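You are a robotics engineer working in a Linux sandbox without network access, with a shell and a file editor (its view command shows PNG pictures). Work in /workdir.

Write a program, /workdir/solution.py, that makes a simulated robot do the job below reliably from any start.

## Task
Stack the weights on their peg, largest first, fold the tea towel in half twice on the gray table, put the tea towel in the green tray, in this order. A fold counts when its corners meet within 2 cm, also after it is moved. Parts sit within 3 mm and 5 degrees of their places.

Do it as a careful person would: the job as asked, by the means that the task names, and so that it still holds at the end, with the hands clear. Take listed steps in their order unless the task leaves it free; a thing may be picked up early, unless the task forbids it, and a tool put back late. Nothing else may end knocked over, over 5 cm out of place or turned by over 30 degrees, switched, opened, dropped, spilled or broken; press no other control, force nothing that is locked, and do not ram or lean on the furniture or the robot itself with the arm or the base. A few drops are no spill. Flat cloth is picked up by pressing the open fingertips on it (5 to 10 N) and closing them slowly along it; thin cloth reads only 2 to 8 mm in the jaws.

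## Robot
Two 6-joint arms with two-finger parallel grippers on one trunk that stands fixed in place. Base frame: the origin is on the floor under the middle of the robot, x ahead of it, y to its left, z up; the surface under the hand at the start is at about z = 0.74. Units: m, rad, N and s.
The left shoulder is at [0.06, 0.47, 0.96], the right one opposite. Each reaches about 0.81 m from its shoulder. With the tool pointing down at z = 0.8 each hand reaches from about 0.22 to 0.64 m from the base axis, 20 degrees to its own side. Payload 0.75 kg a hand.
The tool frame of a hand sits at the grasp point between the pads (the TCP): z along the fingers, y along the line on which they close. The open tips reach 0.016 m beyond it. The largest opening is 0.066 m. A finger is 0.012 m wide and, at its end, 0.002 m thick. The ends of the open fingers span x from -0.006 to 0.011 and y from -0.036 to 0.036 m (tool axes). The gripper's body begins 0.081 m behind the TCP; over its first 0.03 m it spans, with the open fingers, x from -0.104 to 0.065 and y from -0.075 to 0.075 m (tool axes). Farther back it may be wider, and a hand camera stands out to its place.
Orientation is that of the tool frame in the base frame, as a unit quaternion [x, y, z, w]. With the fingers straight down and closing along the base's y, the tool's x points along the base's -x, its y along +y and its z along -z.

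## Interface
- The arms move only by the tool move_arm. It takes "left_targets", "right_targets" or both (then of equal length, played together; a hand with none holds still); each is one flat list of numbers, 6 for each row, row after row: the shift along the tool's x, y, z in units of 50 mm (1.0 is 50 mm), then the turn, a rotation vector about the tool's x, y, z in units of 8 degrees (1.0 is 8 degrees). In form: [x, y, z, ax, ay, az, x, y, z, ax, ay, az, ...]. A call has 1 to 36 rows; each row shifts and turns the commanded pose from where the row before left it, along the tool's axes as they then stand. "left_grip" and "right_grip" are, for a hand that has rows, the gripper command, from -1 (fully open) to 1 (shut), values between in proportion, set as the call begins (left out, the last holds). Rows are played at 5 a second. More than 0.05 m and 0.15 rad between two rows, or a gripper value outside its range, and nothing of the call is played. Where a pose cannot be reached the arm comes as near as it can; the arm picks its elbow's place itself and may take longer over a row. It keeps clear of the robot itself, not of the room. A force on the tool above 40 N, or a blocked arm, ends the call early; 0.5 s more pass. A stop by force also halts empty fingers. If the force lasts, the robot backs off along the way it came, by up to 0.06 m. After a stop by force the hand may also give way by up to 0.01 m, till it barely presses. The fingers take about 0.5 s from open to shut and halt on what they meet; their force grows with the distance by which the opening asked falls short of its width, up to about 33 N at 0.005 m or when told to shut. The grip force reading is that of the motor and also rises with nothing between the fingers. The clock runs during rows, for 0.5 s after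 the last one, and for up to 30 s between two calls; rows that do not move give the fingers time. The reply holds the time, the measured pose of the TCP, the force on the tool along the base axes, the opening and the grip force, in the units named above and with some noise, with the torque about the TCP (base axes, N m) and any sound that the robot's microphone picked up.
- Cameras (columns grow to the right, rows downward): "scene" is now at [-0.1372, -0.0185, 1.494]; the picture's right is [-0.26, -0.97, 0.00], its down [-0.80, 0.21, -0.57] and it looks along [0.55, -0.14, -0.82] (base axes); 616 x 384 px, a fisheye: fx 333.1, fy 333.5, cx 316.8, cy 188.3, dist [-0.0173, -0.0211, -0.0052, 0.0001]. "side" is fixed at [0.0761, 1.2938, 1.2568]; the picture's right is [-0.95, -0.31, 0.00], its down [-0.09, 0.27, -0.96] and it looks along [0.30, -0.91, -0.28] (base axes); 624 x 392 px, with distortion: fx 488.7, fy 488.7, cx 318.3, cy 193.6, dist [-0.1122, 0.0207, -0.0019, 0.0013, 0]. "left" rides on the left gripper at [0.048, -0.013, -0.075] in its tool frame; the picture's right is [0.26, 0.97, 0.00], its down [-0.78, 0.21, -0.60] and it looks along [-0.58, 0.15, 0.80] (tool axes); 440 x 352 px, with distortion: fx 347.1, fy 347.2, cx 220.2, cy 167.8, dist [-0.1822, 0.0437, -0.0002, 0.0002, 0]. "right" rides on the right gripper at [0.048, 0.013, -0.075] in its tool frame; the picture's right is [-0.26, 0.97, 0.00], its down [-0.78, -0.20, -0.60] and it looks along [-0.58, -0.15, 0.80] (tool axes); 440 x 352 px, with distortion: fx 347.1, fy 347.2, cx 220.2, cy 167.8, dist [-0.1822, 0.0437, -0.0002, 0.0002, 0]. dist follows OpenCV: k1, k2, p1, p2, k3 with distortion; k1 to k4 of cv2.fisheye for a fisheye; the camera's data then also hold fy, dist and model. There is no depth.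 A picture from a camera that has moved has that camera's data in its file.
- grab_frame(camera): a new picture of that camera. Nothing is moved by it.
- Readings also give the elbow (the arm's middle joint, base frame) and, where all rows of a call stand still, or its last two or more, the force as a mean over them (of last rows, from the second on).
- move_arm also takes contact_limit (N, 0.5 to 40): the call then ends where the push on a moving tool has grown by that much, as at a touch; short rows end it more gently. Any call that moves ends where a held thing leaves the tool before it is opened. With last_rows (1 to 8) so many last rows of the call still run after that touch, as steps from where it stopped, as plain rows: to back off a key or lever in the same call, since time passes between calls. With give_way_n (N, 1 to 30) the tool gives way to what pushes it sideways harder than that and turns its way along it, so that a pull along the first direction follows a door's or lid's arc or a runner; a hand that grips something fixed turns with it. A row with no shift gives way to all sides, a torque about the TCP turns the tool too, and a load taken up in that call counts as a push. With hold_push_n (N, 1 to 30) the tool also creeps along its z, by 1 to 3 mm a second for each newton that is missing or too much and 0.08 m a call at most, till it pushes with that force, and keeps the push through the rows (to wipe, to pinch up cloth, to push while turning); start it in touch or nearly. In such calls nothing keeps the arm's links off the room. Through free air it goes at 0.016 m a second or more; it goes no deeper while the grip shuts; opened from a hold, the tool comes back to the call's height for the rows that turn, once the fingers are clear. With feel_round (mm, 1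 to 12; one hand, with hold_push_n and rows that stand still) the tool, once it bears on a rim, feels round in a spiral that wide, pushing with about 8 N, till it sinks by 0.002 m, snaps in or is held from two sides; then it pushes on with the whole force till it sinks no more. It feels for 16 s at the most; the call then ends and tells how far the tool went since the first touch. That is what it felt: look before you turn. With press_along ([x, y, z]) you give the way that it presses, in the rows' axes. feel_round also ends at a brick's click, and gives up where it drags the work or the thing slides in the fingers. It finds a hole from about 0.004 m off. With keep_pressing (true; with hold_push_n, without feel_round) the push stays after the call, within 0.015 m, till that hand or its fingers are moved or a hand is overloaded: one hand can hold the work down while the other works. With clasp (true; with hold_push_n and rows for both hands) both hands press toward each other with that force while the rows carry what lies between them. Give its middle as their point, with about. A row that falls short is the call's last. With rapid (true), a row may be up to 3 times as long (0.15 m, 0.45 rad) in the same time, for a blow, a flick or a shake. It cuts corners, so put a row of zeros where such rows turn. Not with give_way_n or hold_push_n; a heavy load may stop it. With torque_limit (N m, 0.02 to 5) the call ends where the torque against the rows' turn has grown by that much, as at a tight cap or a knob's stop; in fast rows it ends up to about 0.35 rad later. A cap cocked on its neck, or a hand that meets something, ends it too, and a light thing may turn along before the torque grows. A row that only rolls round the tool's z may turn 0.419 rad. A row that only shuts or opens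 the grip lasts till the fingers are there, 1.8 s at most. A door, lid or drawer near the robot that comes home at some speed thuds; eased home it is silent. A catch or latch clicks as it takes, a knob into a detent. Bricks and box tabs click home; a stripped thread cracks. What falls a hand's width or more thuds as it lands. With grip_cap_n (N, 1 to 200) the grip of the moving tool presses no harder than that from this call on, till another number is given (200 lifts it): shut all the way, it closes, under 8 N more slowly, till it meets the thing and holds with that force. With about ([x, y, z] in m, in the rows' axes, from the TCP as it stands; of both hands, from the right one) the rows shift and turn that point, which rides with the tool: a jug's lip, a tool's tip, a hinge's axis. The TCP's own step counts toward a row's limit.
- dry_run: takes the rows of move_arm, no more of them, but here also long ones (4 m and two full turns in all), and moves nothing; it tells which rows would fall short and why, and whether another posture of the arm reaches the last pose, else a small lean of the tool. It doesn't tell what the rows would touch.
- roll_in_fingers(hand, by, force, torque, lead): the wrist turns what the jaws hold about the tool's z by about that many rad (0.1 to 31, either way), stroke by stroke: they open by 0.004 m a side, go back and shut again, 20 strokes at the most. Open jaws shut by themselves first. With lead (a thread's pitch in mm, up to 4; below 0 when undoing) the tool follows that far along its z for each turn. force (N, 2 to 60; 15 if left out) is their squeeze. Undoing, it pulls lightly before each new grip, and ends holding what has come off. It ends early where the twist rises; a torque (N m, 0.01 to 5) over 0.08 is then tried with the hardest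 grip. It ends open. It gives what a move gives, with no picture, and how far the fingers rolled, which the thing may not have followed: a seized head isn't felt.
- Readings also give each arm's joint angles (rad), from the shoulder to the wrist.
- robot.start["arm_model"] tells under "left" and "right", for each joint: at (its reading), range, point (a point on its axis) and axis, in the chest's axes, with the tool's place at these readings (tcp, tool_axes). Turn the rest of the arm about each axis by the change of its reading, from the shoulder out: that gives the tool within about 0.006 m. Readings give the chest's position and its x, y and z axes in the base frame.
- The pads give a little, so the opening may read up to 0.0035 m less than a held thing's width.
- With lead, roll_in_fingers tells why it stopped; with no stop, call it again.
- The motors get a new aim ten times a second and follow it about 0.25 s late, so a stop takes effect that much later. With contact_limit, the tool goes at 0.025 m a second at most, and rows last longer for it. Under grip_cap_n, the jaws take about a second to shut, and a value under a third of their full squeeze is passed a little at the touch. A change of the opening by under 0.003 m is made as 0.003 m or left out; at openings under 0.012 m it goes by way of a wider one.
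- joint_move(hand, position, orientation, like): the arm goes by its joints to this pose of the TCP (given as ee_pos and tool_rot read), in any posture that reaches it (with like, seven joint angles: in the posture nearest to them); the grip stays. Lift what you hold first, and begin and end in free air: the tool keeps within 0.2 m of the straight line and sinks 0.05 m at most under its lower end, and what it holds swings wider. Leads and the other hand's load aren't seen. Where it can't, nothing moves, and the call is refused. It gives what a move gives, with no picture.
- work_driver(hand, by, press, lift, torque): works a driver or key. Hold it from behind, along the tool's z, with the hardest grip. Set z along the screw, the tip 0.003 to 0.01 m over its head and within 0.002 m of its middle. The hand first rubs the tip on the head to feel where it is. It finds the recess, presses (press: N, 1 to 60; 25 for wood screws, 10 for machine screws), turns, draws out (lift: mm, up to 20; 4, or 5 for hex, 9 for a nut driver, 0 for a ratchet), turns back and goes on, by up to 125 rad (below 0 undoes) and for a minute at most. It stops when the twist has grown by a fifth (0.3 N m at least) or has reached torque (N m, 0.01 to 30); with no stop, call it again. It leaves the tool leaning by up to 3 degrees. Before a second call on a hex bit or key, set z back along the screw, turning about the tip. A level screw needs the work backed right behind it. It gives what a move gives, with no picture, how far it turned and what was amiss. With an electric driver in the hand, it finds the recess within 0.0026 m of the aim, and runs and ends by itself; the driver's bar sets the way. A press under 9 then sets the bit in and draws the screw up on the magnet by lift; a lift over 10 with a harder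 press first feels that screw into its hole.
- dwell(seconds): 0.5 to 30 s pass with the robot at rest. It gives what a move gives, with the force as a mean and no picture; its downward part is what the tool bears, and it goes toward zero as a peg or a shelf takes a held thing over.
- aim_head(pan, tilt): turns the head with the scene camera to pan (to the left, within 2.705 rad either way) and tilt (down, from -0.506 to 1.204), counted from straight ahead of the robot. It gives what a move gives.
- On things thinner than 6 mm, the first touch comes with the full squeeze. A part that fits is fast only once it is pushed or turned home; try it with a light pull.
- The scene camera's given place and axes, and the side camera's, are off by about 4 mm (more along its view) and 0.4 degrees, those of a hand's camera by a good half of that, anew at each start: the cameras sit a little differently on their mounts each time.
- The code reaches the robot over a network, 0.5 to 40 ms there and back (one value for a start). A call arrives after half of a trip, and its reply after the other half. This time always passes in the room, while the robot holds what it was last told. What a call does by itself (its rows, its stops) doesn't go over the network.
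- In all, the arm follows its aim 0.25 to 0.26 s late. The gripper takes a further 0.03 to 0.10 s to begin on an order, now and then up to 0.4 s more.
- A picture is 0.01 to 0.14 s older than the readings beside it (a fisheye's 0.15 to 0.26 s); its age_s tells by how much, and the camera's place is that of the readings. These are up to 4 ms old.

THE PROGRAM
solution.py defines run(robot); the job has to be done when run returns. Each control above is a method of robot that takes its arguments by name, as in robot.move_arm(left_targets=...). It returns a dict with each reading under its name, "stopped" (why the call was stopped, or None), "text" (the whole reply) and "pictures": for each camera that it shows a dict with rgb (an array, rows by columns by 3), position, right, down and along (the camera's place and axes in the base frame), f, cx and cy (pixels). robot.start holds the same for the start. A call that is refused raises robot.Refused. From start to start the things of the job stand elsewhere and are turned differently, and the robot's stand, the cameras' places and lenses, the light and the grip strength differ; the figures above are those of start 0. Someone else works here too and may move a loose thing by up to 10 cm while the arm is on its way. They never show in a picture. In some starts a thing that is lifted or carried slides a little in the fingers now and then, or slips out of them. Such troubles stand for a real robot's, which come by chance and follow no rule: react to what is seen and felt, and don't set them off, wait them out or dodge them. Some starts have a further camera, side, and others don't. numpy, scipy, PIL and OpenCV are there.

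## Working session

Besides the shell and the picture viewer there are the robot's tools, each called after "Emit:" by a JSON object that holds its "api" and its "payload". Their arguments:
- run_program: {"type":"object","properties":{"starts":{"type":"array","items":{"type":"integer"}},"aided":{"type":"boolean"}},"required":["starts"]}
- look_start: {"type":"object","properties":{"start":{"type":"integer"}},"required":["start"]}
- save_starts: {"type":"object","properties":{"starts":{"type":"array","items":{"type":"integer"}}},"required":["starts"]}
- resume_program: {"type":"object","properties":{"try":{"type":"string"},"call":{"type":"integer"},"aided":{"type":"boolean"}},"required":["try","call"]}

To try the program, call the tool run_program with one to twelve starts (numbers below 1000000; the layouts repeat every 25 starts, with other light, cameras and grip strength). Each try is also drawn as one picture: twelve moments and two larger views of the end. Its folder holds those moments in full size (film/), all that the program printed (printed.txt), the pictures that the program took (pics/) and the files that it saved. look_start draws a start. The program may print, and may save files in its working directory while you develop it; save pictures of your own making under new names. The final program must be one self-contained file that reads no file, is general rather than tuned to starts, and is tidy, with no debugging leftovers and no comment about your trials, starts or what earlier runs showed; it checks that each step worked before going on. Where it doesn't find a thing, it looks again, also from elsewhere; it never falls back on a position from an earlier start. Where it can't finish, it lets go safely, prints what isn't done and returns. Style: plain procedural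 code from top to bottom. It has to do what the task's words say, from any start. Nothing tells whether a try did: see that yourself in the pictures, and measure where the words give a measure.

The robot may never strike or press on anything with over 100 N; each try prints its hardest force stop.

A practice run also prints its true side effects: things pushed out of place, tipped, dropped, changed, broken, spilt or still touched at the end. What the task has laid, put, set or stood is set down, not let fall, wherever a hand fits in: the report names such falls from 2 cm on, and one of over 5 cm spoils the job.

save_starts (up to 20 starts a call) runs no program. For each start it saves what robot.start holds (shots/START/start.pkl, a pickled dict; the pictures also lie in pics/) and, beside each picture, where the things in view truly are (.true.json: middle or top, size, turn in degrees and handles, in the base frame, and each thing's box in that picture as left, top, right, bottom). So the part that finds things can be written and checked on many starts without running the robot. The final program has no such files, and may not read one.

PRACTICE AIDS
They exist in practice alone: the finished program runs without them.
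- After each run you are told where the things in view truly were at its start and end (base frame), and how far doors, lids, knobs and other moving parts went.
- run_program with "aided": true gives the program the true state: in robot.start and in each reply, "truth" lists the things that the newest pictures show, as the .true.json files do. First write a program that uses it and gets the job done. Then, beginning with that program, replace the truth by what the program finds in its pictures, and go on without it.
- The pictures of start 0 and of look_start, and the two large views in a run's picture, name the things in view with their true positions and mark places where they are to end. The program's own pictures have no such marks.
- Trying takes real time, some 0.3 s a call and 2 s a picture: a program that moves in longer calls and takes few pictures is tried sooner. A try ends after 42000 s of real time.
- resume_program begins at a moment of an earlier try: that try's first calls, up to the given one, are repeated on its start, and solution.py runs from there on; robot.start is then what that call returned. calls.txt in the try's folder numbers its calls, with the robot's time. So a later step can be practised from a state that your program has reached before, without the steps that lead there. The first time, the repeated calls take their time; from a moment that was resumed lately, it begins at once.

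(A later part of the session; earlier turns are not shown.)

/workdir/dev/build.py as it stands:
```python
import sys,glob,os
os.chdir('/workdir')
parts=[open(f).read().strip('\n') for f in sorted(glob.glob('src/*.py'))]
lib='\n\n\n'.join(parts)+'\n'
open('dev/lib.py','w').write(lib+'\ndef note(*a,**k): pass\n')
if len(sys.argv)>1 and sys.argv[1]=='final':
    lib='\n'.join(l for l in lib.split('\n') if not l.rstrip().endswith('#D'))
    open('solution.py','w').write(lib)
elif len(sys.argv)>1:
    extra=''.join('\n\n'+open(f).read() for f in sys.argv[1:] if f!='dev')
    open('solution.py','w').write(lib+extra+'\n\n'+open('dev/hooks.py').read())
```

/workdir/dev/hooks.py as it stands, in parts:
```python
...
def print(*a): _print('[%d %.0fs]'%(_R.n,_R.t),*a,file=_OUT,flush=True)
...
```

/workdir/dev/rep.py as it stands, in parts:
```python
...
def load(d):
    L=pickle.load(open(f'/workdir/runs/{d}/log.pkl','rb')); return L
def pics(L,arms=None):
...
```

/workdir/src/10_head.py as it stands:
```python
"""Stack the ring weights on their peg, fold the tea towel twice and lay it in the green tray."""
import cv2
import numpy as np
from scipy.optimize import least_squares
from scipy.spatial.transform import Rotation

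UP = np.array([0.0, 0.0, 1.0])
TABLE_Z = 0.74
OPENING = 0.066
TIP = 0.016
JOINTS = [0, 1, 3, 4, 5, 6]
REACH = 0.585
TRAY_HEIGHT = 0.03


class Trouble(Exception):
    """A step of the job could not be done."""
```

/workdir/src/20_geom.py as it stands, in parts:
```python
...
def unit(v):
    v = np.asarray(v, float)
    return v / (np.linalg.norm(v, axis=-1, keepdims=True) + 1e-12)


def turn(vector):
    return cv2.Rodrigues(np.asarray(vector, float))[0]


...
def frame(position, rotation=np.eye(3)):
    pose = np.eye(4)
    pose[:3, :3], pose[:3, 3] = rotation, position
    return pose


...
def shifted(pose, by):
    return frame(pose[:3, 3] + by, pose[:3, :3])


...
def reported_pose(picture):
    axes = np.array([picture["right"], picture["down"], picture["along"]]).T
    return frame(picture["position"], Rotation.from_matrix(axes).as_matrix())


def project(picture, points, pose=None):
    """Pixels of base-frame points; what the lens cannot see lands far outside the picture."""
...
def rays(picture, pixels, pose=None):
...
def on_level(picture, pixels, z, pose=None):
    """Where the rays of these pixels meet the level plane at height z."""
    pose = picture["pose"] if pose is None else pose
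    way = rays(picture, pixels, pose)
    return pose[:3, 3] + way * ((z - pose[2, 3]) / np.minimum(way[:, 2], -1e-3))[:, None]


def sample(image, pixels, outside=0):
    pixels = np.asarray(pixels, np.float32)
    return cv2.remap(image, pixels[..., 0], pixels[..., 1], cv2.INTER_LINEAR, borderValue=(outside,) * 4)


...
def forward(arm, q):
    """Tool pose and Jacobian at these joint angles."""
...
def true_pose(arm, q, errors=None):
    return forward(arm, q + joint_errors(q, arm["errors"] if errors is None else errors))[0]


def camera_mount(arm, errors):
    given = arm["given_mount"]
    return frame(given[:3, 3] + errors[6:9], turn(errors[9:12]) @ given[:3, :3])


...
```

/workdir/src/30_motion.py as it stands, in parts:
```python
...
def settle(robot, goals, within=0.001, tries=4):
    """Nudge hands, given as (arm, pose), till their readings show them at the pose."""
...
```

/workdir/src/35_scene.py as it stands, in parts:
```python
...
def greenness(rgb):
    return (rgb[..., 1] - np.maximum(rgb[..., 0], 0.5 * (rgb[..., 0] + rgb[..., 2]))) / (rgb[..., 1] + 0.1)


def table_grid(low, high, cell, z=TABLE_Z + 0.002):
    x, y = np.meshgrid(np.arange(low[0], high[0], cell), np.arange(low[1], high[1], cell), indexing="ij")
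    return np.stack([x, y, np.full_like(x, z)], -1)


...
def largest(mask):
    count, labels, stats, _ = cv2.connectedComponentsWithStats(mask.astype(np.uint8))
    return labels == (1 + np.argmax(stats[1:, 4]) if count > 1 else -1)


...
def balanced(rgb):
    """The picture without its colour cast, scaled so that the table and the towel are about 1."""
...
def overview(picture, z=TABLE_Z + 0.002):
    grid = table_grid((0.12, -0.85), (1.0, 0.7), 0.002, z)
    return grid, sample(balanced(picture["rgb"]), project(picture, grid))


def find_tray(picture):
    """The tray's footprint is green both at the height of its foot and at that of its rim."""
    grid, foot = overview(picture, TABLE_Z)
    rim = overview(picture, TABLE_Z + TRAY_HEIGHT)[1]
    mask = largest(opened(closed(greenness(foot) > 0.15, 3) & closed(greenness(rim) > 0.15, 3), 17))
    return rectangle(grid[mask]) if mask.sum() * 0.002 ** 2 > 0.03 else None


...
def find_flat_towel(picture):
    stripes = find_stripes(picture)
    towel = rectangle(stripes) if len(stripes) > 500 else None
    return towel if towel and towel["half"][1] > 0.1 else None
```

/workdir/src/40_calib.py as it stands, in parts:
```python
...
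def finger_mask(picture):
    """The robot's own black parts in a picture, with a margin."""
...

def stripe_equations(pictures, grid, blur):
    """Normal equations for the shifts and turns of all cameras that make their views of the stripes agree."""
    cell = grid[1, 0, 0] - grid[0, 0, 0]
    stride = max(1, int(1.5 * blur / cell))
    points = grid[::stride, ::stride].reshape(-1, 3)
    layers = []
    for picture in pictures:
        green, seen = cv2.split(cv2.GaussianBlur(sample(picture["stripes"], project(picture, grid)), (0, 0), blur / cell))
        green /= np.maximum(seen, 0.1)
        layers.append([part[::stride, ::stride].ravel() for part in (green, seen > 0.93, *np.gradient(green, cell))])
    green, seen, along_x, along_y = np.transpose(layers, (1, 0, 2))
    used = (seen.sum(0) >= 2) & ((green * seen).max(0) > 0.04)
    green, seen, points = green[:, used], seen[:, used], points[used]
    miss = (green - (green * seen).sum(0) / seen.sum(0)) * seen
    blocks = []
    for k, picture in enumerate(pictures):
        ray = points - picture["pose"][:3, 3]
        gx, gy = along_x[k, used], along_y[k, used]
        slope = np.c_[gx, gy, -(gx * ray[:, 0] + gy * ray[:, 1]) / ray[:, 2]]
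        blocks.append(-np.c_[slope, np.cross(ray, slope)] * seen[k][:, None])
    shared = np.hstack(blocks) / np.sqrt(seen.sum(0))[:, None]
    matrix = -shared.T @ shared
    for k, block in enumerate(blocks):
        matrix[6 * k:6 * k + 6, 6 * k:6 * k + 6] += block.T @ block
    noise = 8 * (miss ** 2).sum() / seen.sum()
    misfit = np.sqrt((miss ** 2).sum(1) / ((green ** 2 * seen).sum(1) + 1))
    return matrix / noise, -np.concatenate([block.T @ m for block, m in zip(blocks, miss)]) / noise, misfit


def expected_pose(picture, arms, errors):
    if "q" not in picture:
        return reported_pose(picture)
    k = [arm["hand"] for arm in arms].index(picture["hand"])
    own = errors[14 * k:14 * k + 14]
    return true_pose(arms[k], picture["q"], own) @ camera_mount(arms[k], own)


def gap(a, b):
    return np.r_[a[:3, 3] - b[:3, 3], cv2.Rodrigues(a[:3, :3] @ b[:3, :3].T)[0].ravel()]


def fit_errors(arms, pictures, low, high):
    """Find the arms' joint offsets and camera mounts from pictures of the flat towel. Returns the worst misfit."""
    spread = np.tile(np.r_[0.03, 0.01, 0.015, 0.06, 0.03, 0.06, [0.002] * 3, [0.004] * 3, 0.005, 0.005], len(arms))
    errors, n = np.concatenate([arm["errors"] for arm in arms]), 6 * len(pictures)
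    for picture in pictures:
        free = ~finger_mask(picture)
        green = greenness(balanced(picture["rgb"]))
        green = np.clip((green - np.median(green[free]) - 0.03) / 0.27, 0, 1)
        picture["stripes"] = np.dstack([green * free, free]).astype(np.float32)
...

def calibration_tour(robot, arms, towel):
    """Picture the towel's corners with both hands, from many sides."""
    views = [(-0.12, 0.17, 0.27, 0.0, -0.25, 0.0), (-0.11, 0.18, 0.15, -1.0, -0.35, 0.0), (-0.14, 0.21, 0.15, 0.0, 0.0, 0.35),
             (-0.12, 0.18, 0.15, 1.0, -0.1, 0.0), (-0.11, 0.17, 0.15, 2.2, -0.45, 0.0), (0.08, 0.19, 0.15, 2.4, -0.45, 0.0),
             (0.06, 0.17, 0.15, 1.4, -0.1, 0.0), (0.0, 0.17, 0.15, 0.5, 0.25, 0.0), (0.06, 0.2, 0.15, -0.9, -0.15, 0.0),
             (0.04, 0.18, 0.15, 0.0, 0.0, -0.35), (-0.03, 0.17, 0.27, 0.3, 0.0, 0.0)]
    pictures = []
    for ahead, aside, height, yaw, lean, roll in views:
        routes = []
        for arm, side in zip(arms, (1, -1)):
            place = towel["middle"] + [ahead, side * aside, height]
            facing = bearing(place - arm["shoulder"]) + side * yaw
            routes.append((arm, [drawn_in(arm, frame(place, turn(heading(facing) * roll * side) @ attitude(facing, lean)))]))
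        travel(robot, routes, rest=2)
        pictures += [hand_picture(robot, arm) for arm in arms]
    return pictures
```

Emit:
{"api": "run_program", "payload": {"starts": [0,2,5,7,8,9,10,13,15,24], "aided": true}}

```text
start 0: the program ran to its end; ended at 80 s after 68 calls; force stops 0; side effects: none; picture: runs/007_start0/film.png
truly, at the start (base frame, m): peg stand middle [0.592, 0.283, 0.795], turned -162.0 degrees; blue pattern weight middle [0.38, 0.424, 0.756], turned 70.0 degrees; orange pattern weight middle [0.428, 0.293, 0.756], turned 91.0 degrees; purple pattern weight middle [0.285, 0.287, 0.754], turned -162.0 degrees; yellow pattern weight middle [0.531, 0.411, 0.756], turned -64.0 degrees; red pattern weight middle [0.619, 0.416, 0.747], turned -62.0 degrees; tea towel middle [0.482, -0.017, 0.741], its own corners [[0.321, 0.213, 0.741], [0.322, -0.23, 0.741], [0.637, -0.24, 0.742], [0.637, 0.203, 0.741]], 100% lying open; gray table top [0.632, -0.18, 0.74], turned 90.0 degrees; linen tray top [0.487, -0.432, 0.744], turned -101.0 degrees; weights board middle [0.442, 0.338, 0.744], turned 91.0 degrees
truly, at the end (base frame, m): peg stand middle [0.592, 0.283, 0.795], turned -162.0 degrees; blue pattern weight middle [0.38, 0.424, 0.756], turned 70.0 degrees; orange pattern weight middle [0.428, 0.293, 0.756], turned 91.0 degrees; purple pattern weight middle [0.285, 0.287, 0.754], turned -162.0 degrees; yellow pattern weight middle [0.531, 0.411, 0.756], turned -64.0 degrees; red pattern weight middle [0.619, 0.416, 0.747], turned -62.0 degrees; tea towel middle [0.482, -0.017, 0.741], its own corners [[0.321, 0.213, 0.741], [0.322, -0.23, 0.741], [0.637, -0.24, 0.742], [0.637, 0.203, 0.741]], 100% lying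 open; gray table top [0.632, -0.18, 0.74], turned 90.0 degrees; linen tray top [0.487, -0.432, 0.744], turned -101.0 degrees; weights board middle [0.442, 0.338, 0.744], turned 91.0 degrees; green tray middle [0.487, -0.432, 0.755], turned -101.0 degrees

start 2: the program ran to its end; ended at 79 s after 66 calls; force stops 0; side effects: none; picture: runs/007_start2/film.png
truly, at the start (base frame, m): peg stand middle [0.672, 0.369, 0.793], turned 82.0 degrees; blue pattern weight middle [0.34, 0.391, 0.753], turned 134.0 degrees; orange pattern weight middle [0.497, 0.255, 0.756], turned -150.0 degrees; purple pattern weight middle [0.423, 0.314, 0.756], turned -87.0 degrees; yellow pattern weight middle [0.49, 0.383, 0.756], turned 88.0 degrees; red pattern weight middle [0.546, 0.4, 0.756], turned 56.0 degrees; tea towel middle [0.557, -0.019, 0.741], its own corners [[0.396, 0.211, 0.741], [0.397, -0.232, 0.741], [0.712, -0.242, 0.742], [0.712, 0.201, 0.741]], 100% lying open; gray table top [0.682, -0.18, 0.74], turned 90.0 degrees; linen tray top [0.644, -0.425, 0.744], turned -99.0 degrees; weights board middle [0.503, 0.338, 0.744], turned 88.0 degrees
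truly, at the end (base frame, m): peg stand middle [0.672, 0.369, 0.793], turned 82.0 degrees; blue pattern weight middle [0.34, 0.391, 0.753], turned 134.0 degrees; orange pattern weight middle [0.497, 0.255, 0.756], turned -150.0 degrees; purple pattern weight middle [0.423, 0.314, 0.756], turned -87.0 degrees; yellow pattern weight middle [0.49, 0.383, 0.756], turned 88.0 degrees; red pattern weight middle [0.546, 0.4, 0.756], turned 56.0 degrees; tea towel middle [0.557, -0.019, 0.741], its own corners [[0.396, 0.211, 0.741], [0.397, -0.232, 0.741], [0.712, -0.242, 0.742], [0.712, 0.201, 0.741]], 100% lying open; gray table top [0.682, -0.18, 0.74], turned 90.0 degrees; linen tray top [0.644, -0.425, 0.744], turned -99.0 degrees; weights board middle [0.503, 0.338, 0.744], turned 88.0 degrees

start 5: the program ran to its end; ended at 90 s after 76 calls; force stops 0; side effects: none; picture: runs/007_start5/film.png
truly, at the start (base frame, m): peg stand middle [0.636, 0.272, 0.795], turned -80.0 degrees; blue pattern weight middle [0.335, 0.278, 0.753], turned -98.0 degrees; orange pattern weight middle [0.522, 0.19, 0.754], turned 65.0 degrees; purple pattern weight middle [0.47, 0.297, 0.756], turned 167.0 degrees; yellow pattern weight middle [0.568, 0.359, 0.756], turned -22.0 degrees; red pattern weight middle [0.376, 0.19, 0.752], turned -35.0 degrees; tea towel middle [0.521, -0.053, 0.741], its own corners [[0.359, 0.177, 0.741], [0.361, -0.267, 0.741], [0.677, -0.276, 0.742], [0.675, 0.167, 0.741]], 100% lying open; gray table top [0.682, -0.23, 0.74], turned 90.0 degrees; linen tray top [0.599, -0.489, 0.744], turned -84.0 degrees
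truly, at the end (base frame, m): peg stand middle [0.636, 0.272, 0.795], turned -80.0 degrees; blue pattern weight middle [0.335, 0.278, 0.753], turned -98.0 degrees; orange pattern weight middle [0.522, 0.19, 0.754], turned 65.0 degrees; purple pattern weight middle [0.47, 0.297, 0.756], turned 167.0 degrees; yellow pattern weight middle [0.568, 0.359, 0.756], turned -22.0 degrees; red pattern weight middle [0.376, 0.19, 0.752], turned -35.0 degrees; tea towel middle [0.521, -0.053, 0.741], its own corners [[0.359, 0.177, 0.741], [0.361, -0.267, 0.741], [0.677, -0.276, 0.742], [0.675, 0.167, 0.741]], 100% lying open; gray table top [0.682, -0.23, 0.74], turned 90.0 degrees; linen tray top [0.599, -0.489, 0.744], turned -84.0 degrees; weights board middle [0.502, 0.295, 0.744], turned 90.0 degrees

start 7: the program ran to its end; ended at 80 s after 66 calls; force stops 0; side effects: none; picture: runs/007_start7/film.png
truly, at the start (base frame, m): peg stand middle [0.614, 0.397, 0.793], turned 98.0 degrees; blue pattern weight middle [0.425, 0.473, 0.756], turned -80.0 degrees; orange pattern weight middle [0.384, 0.398, 0.756], turned 10.0 degrees; purple pattern weight middle [0.352, 0.486, 0.756], turned -63.0 degrees; yellow pattern weight middle [0.485, 0.329, 0.752], turned 12.0 degrees; red pattern weight middle [0.546, 0.526, 0.756], turned 92.0 degrees; tea towel middle [0.471, 0.097, 0.741], its own corners [[0.309, 0.327, 0.741], [0.311, -0.116, 0.741], [0.627, -0.126, 0.742], [0.625, 0.318, 0.741]], 100% lying open; gray table top [0.632, -0.08, 0.74], turned 90.0 degrees; linen tray top [0.494, -0.308, 0.744], turned -109.0 degrees; weights board middle [0.446, 0.438, 0.744], turned 92.0 degrees
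truly, at the end (base frame, m): peg stand middle [0.614, 0.397, 0.793], turned 98.0 degrees; blue pattern weight middle [0.425, 0.473, 0.756], turned -80.0 degrees; orange pattern weight middle [0.384, 0.398, 0.756], turned 10.0 degrees; purple pattern weight middle [0.352, 0.486, 0.756], turned -63.0 degrees; yellow pattern weight middle [0.485, 0.329, 0.752], turned 12.0 degrees; red pattern weight middle [0.546, 0.526, 0.756], turned 92.0 degrees; tea towel middle [0.471, 0.097, 0.741], its own corners [[0.309, 0.327, 0.741], [0.311, -0.116, 0.741], [0.627, -0.126, 0.742], [0.625, 0.318, 0.741]], 100% lying open; gray table top [0.632, -0.08, 0.74], turned 90.0 degrees; linen tray top [0.494, -0.308, 0.744], turned -109.0 degrees; weights board middle [0.446, 0.438, 0.744], turned 92.0 degrees

start 8: the program ran to its end; ended at 86 s after 74 calls; force stops 0; side effects: none; picture: runs/007_start8/film.png
truly, at the start (base frame, m): peg stand middle [0.597, 0.278, 0.792], turned -97.0 degrees; blue pattern weight middle [0.297, 0.421, 0.755], turned 11.0 degrees; orange pattern weight middle [0.418, 0.283, 0.753], turned -77.0 degrees; purple pattern weight middle [0.289, 0.319, 0.753], turned -33.0 degrees; yellow pattern weight middle [0.443, 0.368, 0.756], turned 48.0 degrees; red pattern weight middle [0.541, 0.384, 0.756], turned -114.0 degrees; tea towel middle [0.471, 0.047, 0.741], its own corners [[0.309, 0.277, 0.741], [0.311, -0.167, 0.741], [0.627, -0.176, 0.742], [0.625, 0.267, 0.741]], 100% lying open; gray table top [0.632, -0.13, 0.74], turned 90.0 degrees; linen tray top [0.594, -0.374, 0.744], turned -68.0 degrees; weights board middle [0.452, 0.395, 0.744], turned 90.0 degrees
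truly, at the end (base frame, m): peg stand middle [0.597, 0.278, 0.792], turned -97.0 degrees; blue pattern weight middle [0.297, 0.421, 0.755], turned 11.0 degrees; orange pattern weight middle [0.418, 0.283, 0.753], turned -77.0 degrees; purple pattern weight middle [0.289, 0.319, 0.753], turned -33.0 degrees; yellow pattern weight middle [0.443, 0.368, 0.756], turned 48.0 degrees; red pattern weight middle [0.541, 0.384, 0.756], turned -114.0 degrees; tea towel middle [0.471, 0.047, 0.741], its own corners [[0.309, 0.277, 0.741], [0.311, -0.167, 0.741], [0.627, -0.176, 0.742], [0.625, 0.267, 0.741]], 100% lying open; gray table top [0.632, -0.13, 0.74], turned 90.0 degrees; linen tray top [0.594, -0.374, 0.744], turned -68.0 degrees; weights board middle [0.452, 0.395, 0.744], turned 90.0 degrees

start 9: the program ran to its end; ended at 81 s after 68 calls; force stops 0; side effects: none; picture: runs/007_start9/film.png
truly, at the start (base frame, m): peg stand middle [0.317, 0.406, 0.795], turned -172.0 degrees; blue pattern weight middle [0.456, 0.31, 0.756], turned -177.0 degrees; orange pattern weight middle [0.614, 0.393, 0.753], turned 12.0 degrees; purple pattern weight middle [0.338, 0.278, 0.756], turned -174.0 degrees; yellow pattern weight middle [0.613, 0.316, 0.753], turned -90.0 degrees; red pattern weight middle [0.427, 0.252, 0.756], turned -97.0 degrees; tea towel middle [0.479, -0.013, 0.741], its own corners [[0.314, 0.214, 0.741], [0.323, -0.229, 0.741], [0.638, -0.233, 0.742], [0.63, 0.209, 0.741]], 100% lying open; gray table top [0.632, -0.18, 0.74], turned 90.0 degrees; linen tray top [0.591, -0.407, 0.744], turned -66.0 degrees; weights board middle [0.452, 0.345, 0.744], turned 90.0 degrees
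truly, at the end (base frame, m): peg stand middle [0.317, 0.406, 0.795], turned -172.0 degrees; blue pattern weight middle [0.456, 0.31, 0.756], turned -177.0 degrees; orange pattern weight middle [0.614, 0.393, 0.753], turned 12.0 degrees; purple pattern weight middle [0.338, 0.278, 0.756], turned -174.0 degrees; yellow pattern weight middle [0.613, 0.316, 0.753], turned -90.0 degrees; red pattern weight middle [0.427, 0.252, 0.756], turned -97.0 degrees; tea towel middle [0.479, -0.013, 0.741], its own corners [[0.314, 0.214, 0.741], [0.323, -0.229, 0.741], [0.638, -0.233, 0.742], [0.63, 0.209, 0.741]], 100% lying open; gray table top [0.632, -0.18, 0.74], turned 90.0 degrees; linen tray top [0.591, -0.407, 0.744], turned -66.0 degrees; weights board middle [0.452, 0.345, 0.744], turned 90.0 degrees

start 10: the program ran to its end; ended at 86 s after 75 calls; force stops 0; side effects: none; picture: runs/007_start10/film.png
truly, at the start (base frame, m): peg stand middle [0.617, 0.24, 0.792], turned -57.0 degrees; blue pattern weight middle [0.453, 0.34, 0.756], turned 21.0 degrees; orange pattern weight middle [0.442, 0.24, 0.754], turned 91.0 degrees; purple pattern weight middle [0.294, 0.302, 0.754], turned 67.0 degrees; yellow pattern weight middle [0.615, 0.379, 0.752], turned -8.0 degrees; red pattern weight middle [0.538, 0.448, 0.753], turned -175.0 degrees; tea towel middle [0.471, -0.003, 0.741], its own corners [[0.309, 0.227, 0.741], [0.311, -0.217, 0.741], [0.627, -0.226, 0.742], [0.625, 0.217, 0.741]], 100% lying open; gray table top [0.632, -0.18, 0.74], turned 90.0 degrees; linen tray top [0.613, -0.431, 0.744], turned -102.0 degrees
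truly, at the end (base frame, m): peg stand middle [0.617, 0.24, 0.792], turned -57.0 degrees; blue pattern weight middle [0.453, 0.34, 0.756], turned 21.0 degrees; orange pattern weight middle [0.442, 0.24, 0.754], turned 91.0 degrees; purple pattern weight middle [0.294, 0.302, 0.754], turned 67.0 degrees; yellow pattern weight middle [0.615, 0.379, 0.752], turned -8.0 degrees; red pattern weight middle [0.538, 0.448, 0.753], turned -175.0 degrees; tea towel middle [0.471, -0.003, 0.741], its own corners [[0.309, 0.227, 0.741], [0.311, -0.217, 0.741], [0.627, -0.226, 0.742], [0.625, 0.217, 0.741]], 100% lying open; gray table top [0.632, -0.18, 0.74], turned 90.0 degrees; linen tray top [0.613, -0.431, 0.744], turned -102.0 degrees; weights board middle [0.451, 0.343, 0.744], turned 92.0 degrees

start 13: the program ran to its end; ended at 82 s after 70 calls; force stops 0; side effects: none; picture: runs/007_start13/film.png
truly, at the start (base frame, m): peg stand middle [0.38, 0.297, 0.795], turned -177.0 degrees; blue pattern weight middle [0.484, 0.282, 0.756], turned -167.0 degrees; orange pattern weight middle [0.391, 0.135, 0.755], turned 71.0 degrees; purple pattern weight middle [0.299, 0.328, 0.756], turned 85.0 degrees; yellow pattern weight middle [0.292, 0.262, 0.756], turned -17.0 degrees; red pattern weight middle [0.565, 0.159, 0.754], turned -138.0 degrees; tea towel middle [0.421, -0.103, 0.741], its own corners [[0.259, 0.127, 0.741], [0.262, -0.316, 0.741], [0.577, -0.326, 0.742], [0.575, 0.118, 0.741]], 100% lying open; gray table top [0.582, -0.28, 0.74], turned 90.0 degrees; linen tray top [0.484, -0.544, 0.744], turned -67.0 degrees; weights board middle [0.413, 0.234, 0.744], turned 87.0 degrees
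truly, at the end (base frame, m): peg stand middle [0.421, 0.207, 0.795], turned 179.0 degrees; blue pattern weight middle [0.484, 0.282, 0.756], turned -167.0 degrees; orange pattern weight middle [0.391, 0.135, 0.755], turned 71.0 degrees; purple pattern weight middle [0.299, 0.328, 0.756], turned 85.0 degrees; yellow pattern weight middle [0.292, 0.262, 0.756], turned -17.0 degrees; red pattern weight middle [0.565, 0.159, 0.754], turned -138.0 degrees; tea towel middle [0.421, -0.103, 0.741], its own corners [[0.259, 0.127, 0.741], [0.262, -0.316, 0.741], [0.577, -0.326, 0.742], [0.575, 0.118, 0.741]], 100% lying open; gray table top [0.582, -0.28, 0.74], turned 90.0 degrees; linen tray top [0.484, -0.544, 0.744], turned -67.0 degrees; weights board middle [0.413, 0.234, 0.744], turned 87.0 degrees; green tray middle [0.484, -0.544, 0.755], turned -67.0 degrees

start 15: the program ran to its end; ended at 87 s after 75 calls; force stops 0; side effects: none; picture: runs/007_start15/film.png
truly, at the start (base frame, m): peg stand middle [0.54, 0.232, 0.793], turned 91.0 degrees; blue pattern weight middle [0.32, 0.391, 0.756], turned 89.0 degrees; orange pattern weight middle [0.369, 0.316, 0.756], turned 165.0 degrees; purple pattern weight middle [0.29, 0.321, 0.756], turned 108.0 degrees; yellow pattern weight middle [0.407, 0.428, 0.756], turned -141.0 degrees; red pattern weight middle [0.301, 0.257, 0.756], turned 171.0 degrees; tea towel middle [0.421, -0.003, 0.741], its own corners [[0.259, 0.227, 0.741], [0.261, -0.217, 0.741], [0.577, -0.226, 0.742], [0.575, 0.217, 0.741]], 100% lying open; gray table top [0.582, -0.18, 0.74], turned 90.0 degrees; linen tray top [0.437, -0.404, 0.744], turned -102.0 degrees; weights board middle [0.419, 0.344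, 0.744], turned 89.0 degrees
truly, at the end (base frame, m): peg stand middle [0.54, 0.232, 0.793], turned 91.0 degrees; blue pattern weight middle [0.32, 0.391, 0.756], turned 89.0 degrees; orange pattern weight middle [0.369, 0.316, 0.756], turned 165.0 degrees; purple pattern weight middle [0.29, 0.321, 0.756], turned 108.0 degrees; yellow pattern weight middle [0.407, 0.428, 0.756], turned -141.0 degrees; red pattern weight middle [0.301, 0.257, 0.756], turned 171.0 degrees; tea towel middle [0.421, -0.003, 0.741], its own corners [[0.259, 0.227, 0.741], [0.261, -0.217, 0.741], [0.577, -0.226, 0.742], [0.575, 0.217, 0.741]], 100% lying open; gray table top [0.582, -0.18, 0.74], turned 90.0 degrees; linen tray top [0.437, -0.404, 0.744], turned -102.0 degrees; weights board middle [0.419, 0.344, 0.744], turned 89.0 degrees; green tray middle [0.437, -0.404, 0.755], turned -102.0 degrees

start 24: the program ran to its end; ended at 76 s after 64 calls; force stops 0; side effects: none; picture: runs/007_start24/film.png
truly, at the start (base frame, m): peg stand middle [0.591, 0.307, 0.795], turned 87.0 degrees; blue pattern weight middle [0.301, 0.292, 0.756], turned 16.0 degrees; orange pattern weight middle [0.465, 0.177, 0.756], turned 170.0 degrees; purple pattern weight middle [0.366, 0.218, 0.756], turned 107.0 degrees; yellow pattern weight middle [0.292, 0.181, 0.755], turned -12.0 degrees; red pattern weight middle [0.578, 0.192, 0.756], turned 101.0 degrees; tea towel middle [0.466, -0.12, 0.741], its own corners [[0.305, 0.11, 0.741], [0.306, -0.333, 0.741], [0.622, -0.343, 0.742], [0.62, 0.1, 0.741]], 100% lying open; gray table top [0.632, -0.28, 0.74], turned 90.0 degrees; linen tray top [0.553, -0.553, 0.744], turned -90.0 degrees; weights board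 middle [0.447, 0.244, 0.744], turned 89.0 degrees
truly, at the end (base frame, m): peg stand middle [0.591, 0.307, 0.795], turned 87.0 degrees; blue pattern weight middle [0.301, 0.292, 0.756], turned 16.0 degrees; orange pattern weight middle [0.465, 0.177, 0.756], turned 170.0 degrees; purple pattern weight middle [0.366, 0.218, 0.756], turned 107.0 degrees; yellow pattern weight middle [0.292, 0.181, 0.755], turned -12.0 degrees; red pattern weight middle [0.578, 0.192, 0.756], turned 101.0 degrees; tea towel middle [0.466, -0.12, 0.741], its own corners [[0.305, 0.11, 0.741], [0.306, -0.333, 0.741], [0.622, -0.343, 0.742], [0.62, 0.1, 0.741]], 100% lying open; gray table top [0.632, -0.28, 0.74], turned 90.0 degrees; linen tray top [0.553, -0.553, 0.744], turned -90.0 degrees; weights board middle [0.447, 0.244, 0.744], turned 89.0 degrees; green tray middle [0.553, -0.553, 0.755], turned -90.0 degrees
```

```bash
cd /workdir; ls runs | tail -10 | tr '\n' ' '; cat runs/007_start{0,2}/out.txt | cut -c1-150; grep -c reach runs/007*/out.txt | tr '\n' ' '
```

```text
007_start0 007_start10 007_start13 007_start15 007_start2 007_start24 007_start5 007_start7 007_start8 007_start9 [4 6s] {'middle': array([ 0.47 , -0.006,  0.742]), 'axes': array([[ 0.0057,  1.    ,  0.    ],
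       [ 1.    , -0.0057,  0.    ]]), 'half': array([0.2194, 0.1571])}
[39 46s] [ 0.3 -1.3  1. ] 0 [ 0.3 -1.3  1. ] [ 0.  2.  2. -1. -1.  6.]
[42 49s] [0.7 0.6 1.4] 1 [ 0.7 -0.1  0.1] [ 2.  1.  6. -2. -4.  5.]
[44 52s] [-0.6  0.2 -2. ] 0 [-0.6  0.2 -2. ] [ 2. -3.  5. -3. -3.  8.]
[47 56s] [ 0.3 -1.  -0.4] 1 [ 0.5 -0.6 -0.3] [ 1. -6.  7. -4. -4.  5.]
[49 58s] [0.6 1.  0.5] 0 [0.6 1.  0.5] [ 0. -5.  8.  2. -5.  2.]
[53 62s] [-2.6  0.2  1.1] 2 [0.4 0.1 0. ] [ 0.  2.  0. -2. -3. -0.]
[55 64s] [ 2.4  1.1 -0.6] 0 [ 2.4  1.1 -0.6] [ 2. -0.  1.  7. -0. -3.]
[58 68s] [ 0.2 -1.5 -0.3] 1 [ 0.2 -0.2 -0.4] [ 1. -3.  3.  4.  1. -3.]
[60 71s] [-0.3 -1.6  1.8] 0 [-0.3 -1.6  1.8] [ 1.  0.  3. -2. -0.  4.]
[63 75s] [ 0.4 -1.6  0.8] 1 [0.7 0.1 0.4] [ 0. -2.  8. -7. -7.  4.]
[65 78s] [0.5 0.4 1. ] 0 [0.5 0.4 1. ] [ 0. -2. 10. -5. -8.  4.]
[67 80s] [ 0.2 -0.8  0. ] 0 [ 0.2 -0.8  0. ] [ 0. -2. 12. -8. -9.  5.]
[68 80s] real 187 s, cpu 2 s
[4 6s] {'middle': array([ 0.58 , -0.014,  0.742]), 'axes': array([[ 0.0057,  1.    ,  0.    ],
       [ 1.    , -0.0057,  0.    ]]), 'half': array([0.2253, 0.163 ])}
[39 46s] [-1.1  1.7  0.6] 0 [-1.1  1.7  0.6] [ 1.  6. -2.  4. -4.  1.]
[42 49s] [ 1.4 -1.   1.4] 1 [ 0.3 -0.1  0.2] [ 1.  3.  6.  1. -7. -1.]
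[44 52s] [-1.2  1.9 -3.3] 0 [-1.2  1.9 -3.3] [ 4.  1. -2.  2.  2.  4.]
[47 56s] [ 1.1 -1.  -0.2] 1 [-0.2  0.2  0. ] [ 4. -1.  0. -2.  4.  5.]
[49 58s] [ 0.2 -0.   0.1] 0 [ 0.2 -0.   0.1] [ 1. -2.  2.  5.  3. -3.]
[52 62s] [-0.6 -1.4  2. ] 1 [0.3 0.6 0.2] [-1.  0.  4.  5. -1. -7.]
[54 64s] [-1.8  1.4 -1.6] 0 [-1.8  1.4 -1.6] [ 1.  3. -5.  2.  6. -1.]
[56 67s] [0.  0.5 0.7] 0 [0.  0.5 0.7] [ 1.  3. -2.  4.  1.  0.]
[58 70s] [ 1.1 -1.4  0.5] 0 [ 1.1 -1.4  0.5] [ 2.  1.  2. -1. -1.  1.]
[61 73s] [-0.5 -1.7  0.2] 1 [0.1 0.8 0.3] [-1.  3. -1. -1.  3.  1.]
[63 76s] [-0.6  0.6  0.8] 0 [-0.6  0.6  0.8] [-2.  5. -2.  2.  0. -0.]
[65 79s] [ 0.1 -0.8  0.3] 0 [ 0.1 -0.8  0.3] [-1.  4.  0. -5. -1.  5.]
[66 79s] real 191 s, cpu 2 s
runs/007_start0/out.txt:0 runs/007_start10/out.txt:0 runs/007_start13/out.txt:0 runs/007_start15/out.txt:0 runs/007_start2/out.txt:0 runs/007_start24/out.txt:0 runs/007_start5/out.txt:0 runs/007_start7/out.txt:0 runs/007_start8/out.txt:0 runs/007_start9/out.txt:0 
```

```bash
cd /workdir
python3 - <<'E'
s=open('/workdir/src/40_calib.py').read()
a=s.index("def fit_errors"); b=s.index("def calibration_tour")
s=s[:a]+'''def fingertip_offset(arm, pictures):
    """How far the hand camera sits off its given place, judged by where it sees the corners of the open fingertips."""
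    gray = cv2.GaussianBlur(np.percentile([p["rgb"].mean(2) for p in pictures], 65, axis=0).astype(np.float32), (0, 0), 0.7)
    corners, seen = FINGER_CORNER * [[1, -1, 1], [1, 1, 1]], []
    for corner in corners:
        guess, beyond = project(pictures[0], [corner, corner * [1, 0.98, 1] + [0.001, 0, 0.001]], arm["given_mount"])
        window = guess + np.stack(np.meshgrid(*[np.arange(-26, 26, 0.25)] * 2), -1)
        shade = sample(gray, window)
        finger = window[largest(shade < np.percentile(shade, [3, 85]).mean())]
        reach = finger @ unit(beyond - guess)
        seen.append(finger[reach > reach.max() - 0.5].mean(0))
    return least_squares(lambda by: (project(pictures[0], corners, shifted(arm["given_mount"], by)) - seen).ravel(),
                         np.zeros(3), x_scale=0.001).x


def error_prior(arm, pictures):
    """Equations, scaled to unit noise, for what is known of an arm's errors before it has looked at the towel."""
    spread = np.r_[0.03, 0.02, 0.03, 0.06, 0.04, 0.06, [0.0002] * 3, [0.003] * 3, 0.005, 0.005]
    rows = [np.diag(1 / spread)] + [np.c_[forward(arm, p["q"])[1][:3], np.zeros((3, 8))] / 0.007 for p in pictures]
    values = np.zeros(sum(map(len, rows)))
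    values[6:9] = fingertip_offset(arm, pictures) / spread[6:9]
    return np.vstack(rows), values


def stripe_crossings(picture):
    """Pixels of the small pale squares that the double stripes enclose where they cross."""
    green, free = cv2.split(picture["stripes"])
    count, labels, stats, middles = cv2.connectedComponentsWithStats((green < 0.5).astype(np.uint8), connectivity=4)
    found = []
    for k in range(1, count):
        x, y, wide, high, area = stats[k]
        if 8 < area < 900 and min(x, y) > 3 and x + wide < labels.shape[1] - 3 and y + high < labels.shape[0] - 3:
            size = np.ptp(on_level(picture, np.argwhere(labels == k)[:, ::-1], TABLE_Z), axis=0)[:2]
            if 0.003 < size.min() and size.max() < 0.013 and free[labels == k].all():
                found.append(middles[k])
    return found


def rough_errors(arm, pictures, towel, rows, values):
    """A first estimate of an arm's errors: each crossing of the stripes has to lie in one place in all its pictures."""
    sightings = []
    for picture in pictures:
        for pixel in stripe_crossings(picture):
            place = towel["axes"] @ (on_level(picture, pixel, TABLE_Z)[0] - towel["middle"])
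            if np.abs(np.abs(place) - towel["half"] + 0.045).max() < 0.08:
                sightings.append((picture["q"], rays(picture, pixel, np.eye(4))[0], (place > 0) @ [1, 2]))
    if len(sightings) < 8:
        raise Trouble("the hand cameras do not see the towel's stripes")
    corner = np.array([k for _, _, k in sightings])
    average = (corner[:, None] == corner) / np.bincount(corner)[corner]

    def misses(errors):
        poses = np.array([true_pose(arm, q, errors) @ camera_mount(arm, errors) for q, _, _ in sightings])
        ways = np.array([pose[:3, :3] @ ray for pose, (_, ray, _) in zip(poses, sightings)])
        places = poses[:, :2, 3] + ways[:, :2] * ((TABLE_Z + 0.002 - poses[:, 2, 3]) / ways[:, 2])[:, None]
        return np.r_[(places - average @ places).ravel() / 0.0015, rows @ errors - values]

    return least_squares(misses, np.zeros(14), x_scale=0.01, loss="soft_l1", f_scale=2.0).x


def fit_errors(arms, pictures, towel):
    """Find the arms' joint offsets and all cameras' true poses from pictures of the flat towel. Returns their misfits."""
    for picture in pictures:
        free = ~finger_mask(picture)
        green = greenness(balanced(picture["rgb"]))
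        green = np.clip((green - 0.04) / 0.27, 0, 1)
        picture["stripes"] = np.dstack([green * free, free]).astype(np.float32)
    own = [[p for p in pictures if p.get("hand") == arm["hand"]] for arm in arms]
    priors = [error_prior(arm, views) for arm, views in zip(arms, own)]
    errors = np.concatenate([rough_errors(arm, views, towel, *prior) for arm, views, prior in zip(arms, own, priors)])
    known, values = block_diag(*[rows for rows, _ in priors]), np.concatenate([values for _, values in priors])
    n = 6 * len(pictures)
    for picture in pictures:
        picture["pose"] = expected_pose(picture, arms, errors)
    for blur in (0.016, 0.016, 0.012, 0.008, 0.008, 0.005, 0.003, 0.003, 0.002, 0.002):
        matrix, vector = np.zeros((n + len(errors),) * 2), np.zeros(n + len(errors))
        towel = find_flat_towel(pictures[0]) or towel
        matrix[:n, :n], vector[:n], misfit = stripe_equations(pictures, towel, blur)
        matrix[n:, n:], vector[n:] = known.T @ known, known.T @ (values - known @ errors)
        for k, picture in enumerate(pictures):
            expected = expected_pose(picture, arms, errors)
            rows = np.zeros((6, len(vector)))
            rows[:, 6 * k:6 * k + 6] = np.eye(6)
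            rows[:, n:] = np.transpose([gap(expected, expected_pose(picture, arms, errors + step)) / 1e-4
                                        for step in 1e-4 * np.eye(len(errors))])
            slack = np.repeat([0.0004, 0.002] if "q" in picture else [0.005, 0.008], 3)
            matrix += rows.T @ (rows / slack[:, None] ** 2)
            vector += rows.T @ (gap(expected, picture["pose"]) / slack ** 2)
        step = np.linalg.solve(matrix, vector)
        errors = errors + step[n:]
        for picture, move in zip(pictures, step[:n].reshape(-1, 6)):
            picture["pose"] = frame(picture["pose"][:3, 3] + move[:3], turn(move[3:]) @ picture["pose"][:3, :3])
    for k, arm in enumerate(arms):
        arm["errors"] = errors[14 * k:14 * k + 14]
        arm["pose"] = true_pose(arm, arm["q"])
    return misfit


'''+s[b:]
s=s.replace('''def stripe_equations(pictures, grid, blur):''','''def stripe_equations(pictures, towel, blur):''').replace('''    cell = grid[1, 0, 0] - grid[0, 0, 0]
''','''    cell = min(0.003, 0.75 * blur)
    extent = towel["half"] @ np.abs(towel["axes"]) + 2 * blur
    grid = table_grid(towel["middle"] - extent, towel["middle"] + extent, cell)
    inside = (np.abs((grid - towel["middle"]) @ towel["axes"].T) < towel["half"] + blur - 0.006).all(2)
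''').replace('''        green, seen = cv2.split(cv2.GaussianBlur(sample(picture["stripes"], project(picture, grid)), (0, 0), blur / cell))
''','''        view = sample(picture["stripes"], project(picture, grid))
        view[~inside, 0] = 0
        green, seen = cv2.split(cv2.GaussianBlur(view, (0, 0), blur / cell))
''').replace('''    used = (seen.sum(0) >= 2) & ((green * seen).max(0) > 0.04)
''','''    used = (seen.sum(0) >= 2) & ((green * seen).max(0) > 0.04)
    used &= (np.abs((points - towel["middle"]) @ towel["axes"].T) < towel["half"] - 0.012).all(1)
''')
open('/workdir/src/40_calib.py','w').write(s)
s=open('/workdir/src/10_head.py').read()
s=s.replace("from scipy.optimize","from scipy.linalg import block_diag\nfrom scipy.optimize").replace("TIP = 0.016\n","TIP = 0.016\nFINGER_CORNER = np.array([0.009, 0.033, TIP])\n")
open('/workdir/src/10_head.py','w').write(s)
E
python3 dev/build.py; cat > dev/t_cal.py <<'E'
import sys,time; sys.path.insert(0,'dev')
from rep import *
ims=[];FT=[];ER={}
for s in (0,2,5,7,8,9,10,13,15,24):
    L=load(f'007_start{s}'); arms,P=pics(L); P=P[:23]
    C=np.array(P[0]['T']['tea towel']['corners']); lo,hi=C.min(0)-.02,C.max(0)+.02
    t=time.time(); mis=fit_errors(arms,P,find_flat_towel(P[0])); print(s,round(time.time()-t),'misfit',mis[0].round(2),mis[1:].max().round(2),'scene',(gap(P[0]['pose'],reported_pose(P[0]))*1000).round(0),'tray',((find_tray(P[0])['middle']-P[0]['T']['linen tray']['top'])*1000).round(1)[:2],'towel',((find_flat_towel(P[0])['middle']-C.mean(0))*1000).round(1)[:2])
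    E=np.concatenate([a['errors'] for a in arms]); ER[s]=(E,P[0]['pose'])
    for a in arms:
        e=a['errors']
        G=np.array([gap(p['pose'],expected_pose(p,arms,E)) for p in P if p['hand']==a['hand']])
        D=np.array([(true_pose(a,p['q'])-forward(a,p['q'])[0])[:3,3] for p in P if p['hand']==a['hand']])
        print('  ',np.degrees(e[:6]).round(1),(e[6:9]*1e3).round(1),np.degrees(e[9:]).round(2),'rms %.2f %.2f'%(G[:,:3].std()*1e3,np.degrees(G[:,3:].std())),(D.mean(0)*1e3).round(1)); FT.append(e[6:9])
print(np.mean(FT,0),np.std(FT,0),np.mean(FT[::2],0))
pickle.dump(ER,open('dev/cal007.pkl','wb'))
E
python3 dev/t_cal.py
```

```text
0 5 misfit 0.88 0.47 scene [10. -2.  1. -4. -2. -2.] tray [7.3 0.5] towel [4.7 1.5]
   [ 1.6  0.3 -0.3 -3.6 -0.9 -2.2] [ 0.9  1.4 -0.5] [-0.17 -0.12  0.17 -0.05  0.1 ] rms 0.18 0.05 [ 2.2 -4.6 -0.5]
   [ 0.6 -0.4  0.3 -1.7 -0.8 -1.4] [-0.3  0.7  4.4] [-0.14 -0.17 -0.14  0.16  0.02] rms 0.22 0.05 [1.5 0.8 1.4]
2 4 misfit 0.78 0.2 scene [-14.  -2.  -3.   4.  10.  -8.] tray [-4.3 -3.9] towel [-5.3 -2.5]
   [ 0.3  0.   0.1 -1.5  0.1 -0.1] [ 0.6 -2.  -3.1] [-0.07 -0.13  0.04 -0.26 -0.06] rms 0.17 0.06 [ 0.3  1.7 -0. ]
   [-0.7  0.6 -1.2  1.7  2.4 -2.7] [ 2.1 -0.6 -0.6] [ 0.03  0.01 -0.01 -0.56 -0.16] rms 0.20 0.05 [-3.  -2.2  2.3]
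5 4 misfit 0.57 0.49 scene [  5.   4.  -9. -11.  -3.  -1.] tray [ 12.3 -10.2] towel [ 8.  -5.2]
   [ 0.5  0.   0.  -0.8 -3.3 -1.3] [-1.   0.4  0.1] [-0.   -0.28  0.1   0.01  0.04] rms 0.16 0.04 [ 7.3 -8.5 -0.5]
   [-0.4 -0.4  0.5  1.  -3.2 -0.6] [1.4 3.1 0.7] [-0.01 -0.49 -0.04  0.39  0.12] rms 0.22 0.05 [8.  3.3 0. ]
7 4 misfit 0.54 0.22 scene [ -5.  -7. -11.  12. -17.   3.] tray [2.6 7.8] towel [-0.   2.2]
   [-0.7  0.6 -0.8  1.4  1.   1.4] [-3.8  0.7  2.9] [-0.12 -0.08 -0.01 -0.1   0.04] rms 0.11 0.06 [ 1.   0.4 -0.2]
   [-1.4 -0.5 -0.2  5.  -0.7 -2.5] [ 1.9  0.2 -1.5] [-0.1  -0.04 -0.07  0.15  0.04] rms 0.18 0.07 [0.5 4.5 5.9]
8 4 misfit 0.75 0.32 scene [-2.  4.  5.  4. -2. -5.] tray [ 2.3 -4.4] towel [ 3.  -1.2]
   [ 0.7 -0.7  0.9 -1.4 -2.6  0.2] [ 1.5 -0.3 -0.7] [ 0.03 -0.3   0.09  0.45  0.19] rms 0.26 0.06 [ 3.  -3.5  0.6]
   [ 0.3  0.6 -0.7 -1.3  0.5  1.7] [1.7 0.2 0.4] [ 0.03 -0.08 -0.1  -0.27 -0.11] rms 0.15 0.05 [ 1.6 -0.4 -1.1]
9 4 misfit 0.92 0.15 scene [-1. -7. -4. -4. -4. 16.] tray [15.   0.4] towel [ 2.5 -1.2]
   [-0.6  1.1 -1.3  1.1  2.8 -0.1] [ 1.  -0.2  2. ] [-0.11 -0.14  0.17 -0.41 -0.13] rms 0.23 0.08 [-2.7  3.3 -1.6]
   [-0.5 -1.6  2.3  1.9 -4.  -4.2] [2.4 1.3 1.7] [-0.07 -0.28 -0.08  0.76  0.13] rms 0.25 0.08 [2.2 2.5 1. ]
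10 4 misfit 0.43 0.15 scene [-13.  -3.   2.   1.   1.  -1.] tray [-1.1 -3.6] towel [-7.   0.7]
   [ 0.8  0.6 -0.6 -3.   2.6  1.4] [1.2 0.9 0.3] [-0.12 -0.11  0.04 -0.11 -0.18] rms 0.19 0.07 [-3.5  6.1 -1.5]
   [-0.3 -0.3 -0.   1.1  2.  -0.8] [-0.5 -0.7  3. ] [-0.06 -0.11 -0.16  0.09 -0.25] rms 0.21 0.05 [-5.9 -3.1  2.5]
13 4 misfit 0.36 0.29 scene [-11.   3.  11.   0.  -6.   0.] tray [ 0.9 -4.7] towel [-0.2 -1.7]
   [-0.3 -0.4 -0.1  0.9  0.1 -0.8] [-1.7  0.4  0.3] [ 0.11 -0.13 -0.2   0.27 -0.02] rms 0.22 0.09 [-0.2 -0.7  4.2]
   [-1.4  0.2 -0.7  3.2  1.6  3.1] [ 1.4 -0.3  0.7] [-0.07 -0.25 -0.03  0.   -0.06] rms 0.15 0.06 [-1.4 -0.5  2.9]
15 4 misfit 0.79 0.47 scene [-3. -6. -4.  6. -9. -1.] tray [3.9 1.3] towel [2.  1.7]
   [-0.6 -0.   0.1  2.3 -0.4 -3. ] [ 1.6 -1.   2. ] [ 0.03 -0.42  0.02  0.16  0.08] rms 0.11 0.03 [-0.7 -2.4  0.3]
   [ 0.5  0.5 -0.9 -1.7  1.3  1.9] [-1.6  0.6  2.9] [ 0.09 -0.31  0.05 -0.06 -0.09] rms 0.15 0.06 [ 0.5 -1.   0.6]
24 4 misfit 0.52 0.43 scene [ 6. -1.  1.  2. -2. -6.] tray [-2.  1.] towel [-3.3  0.5]
   [ 0.1  0.2 -0.3  0.1  0.2  1.6] [1.6 0.2 3.5] [-0.06 -0.    0.12 -0.16  0.09] rms 0.17 0.05 [-0.4 -1.1  0.2]
   [ 1.2  0.2 -0.2 -3.4 -0.2  1.8] [0.3 1.1 3.9] [ 0.03 -0.17 -0.15 -0.07 -0.12] rms 0.15 0.03 [ 1.8 -0.5 -1.2]
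[0.0005 0.0003 0.0011] [0.0015 0.001  0.0019] [0.0002 0.     0.0007]
```

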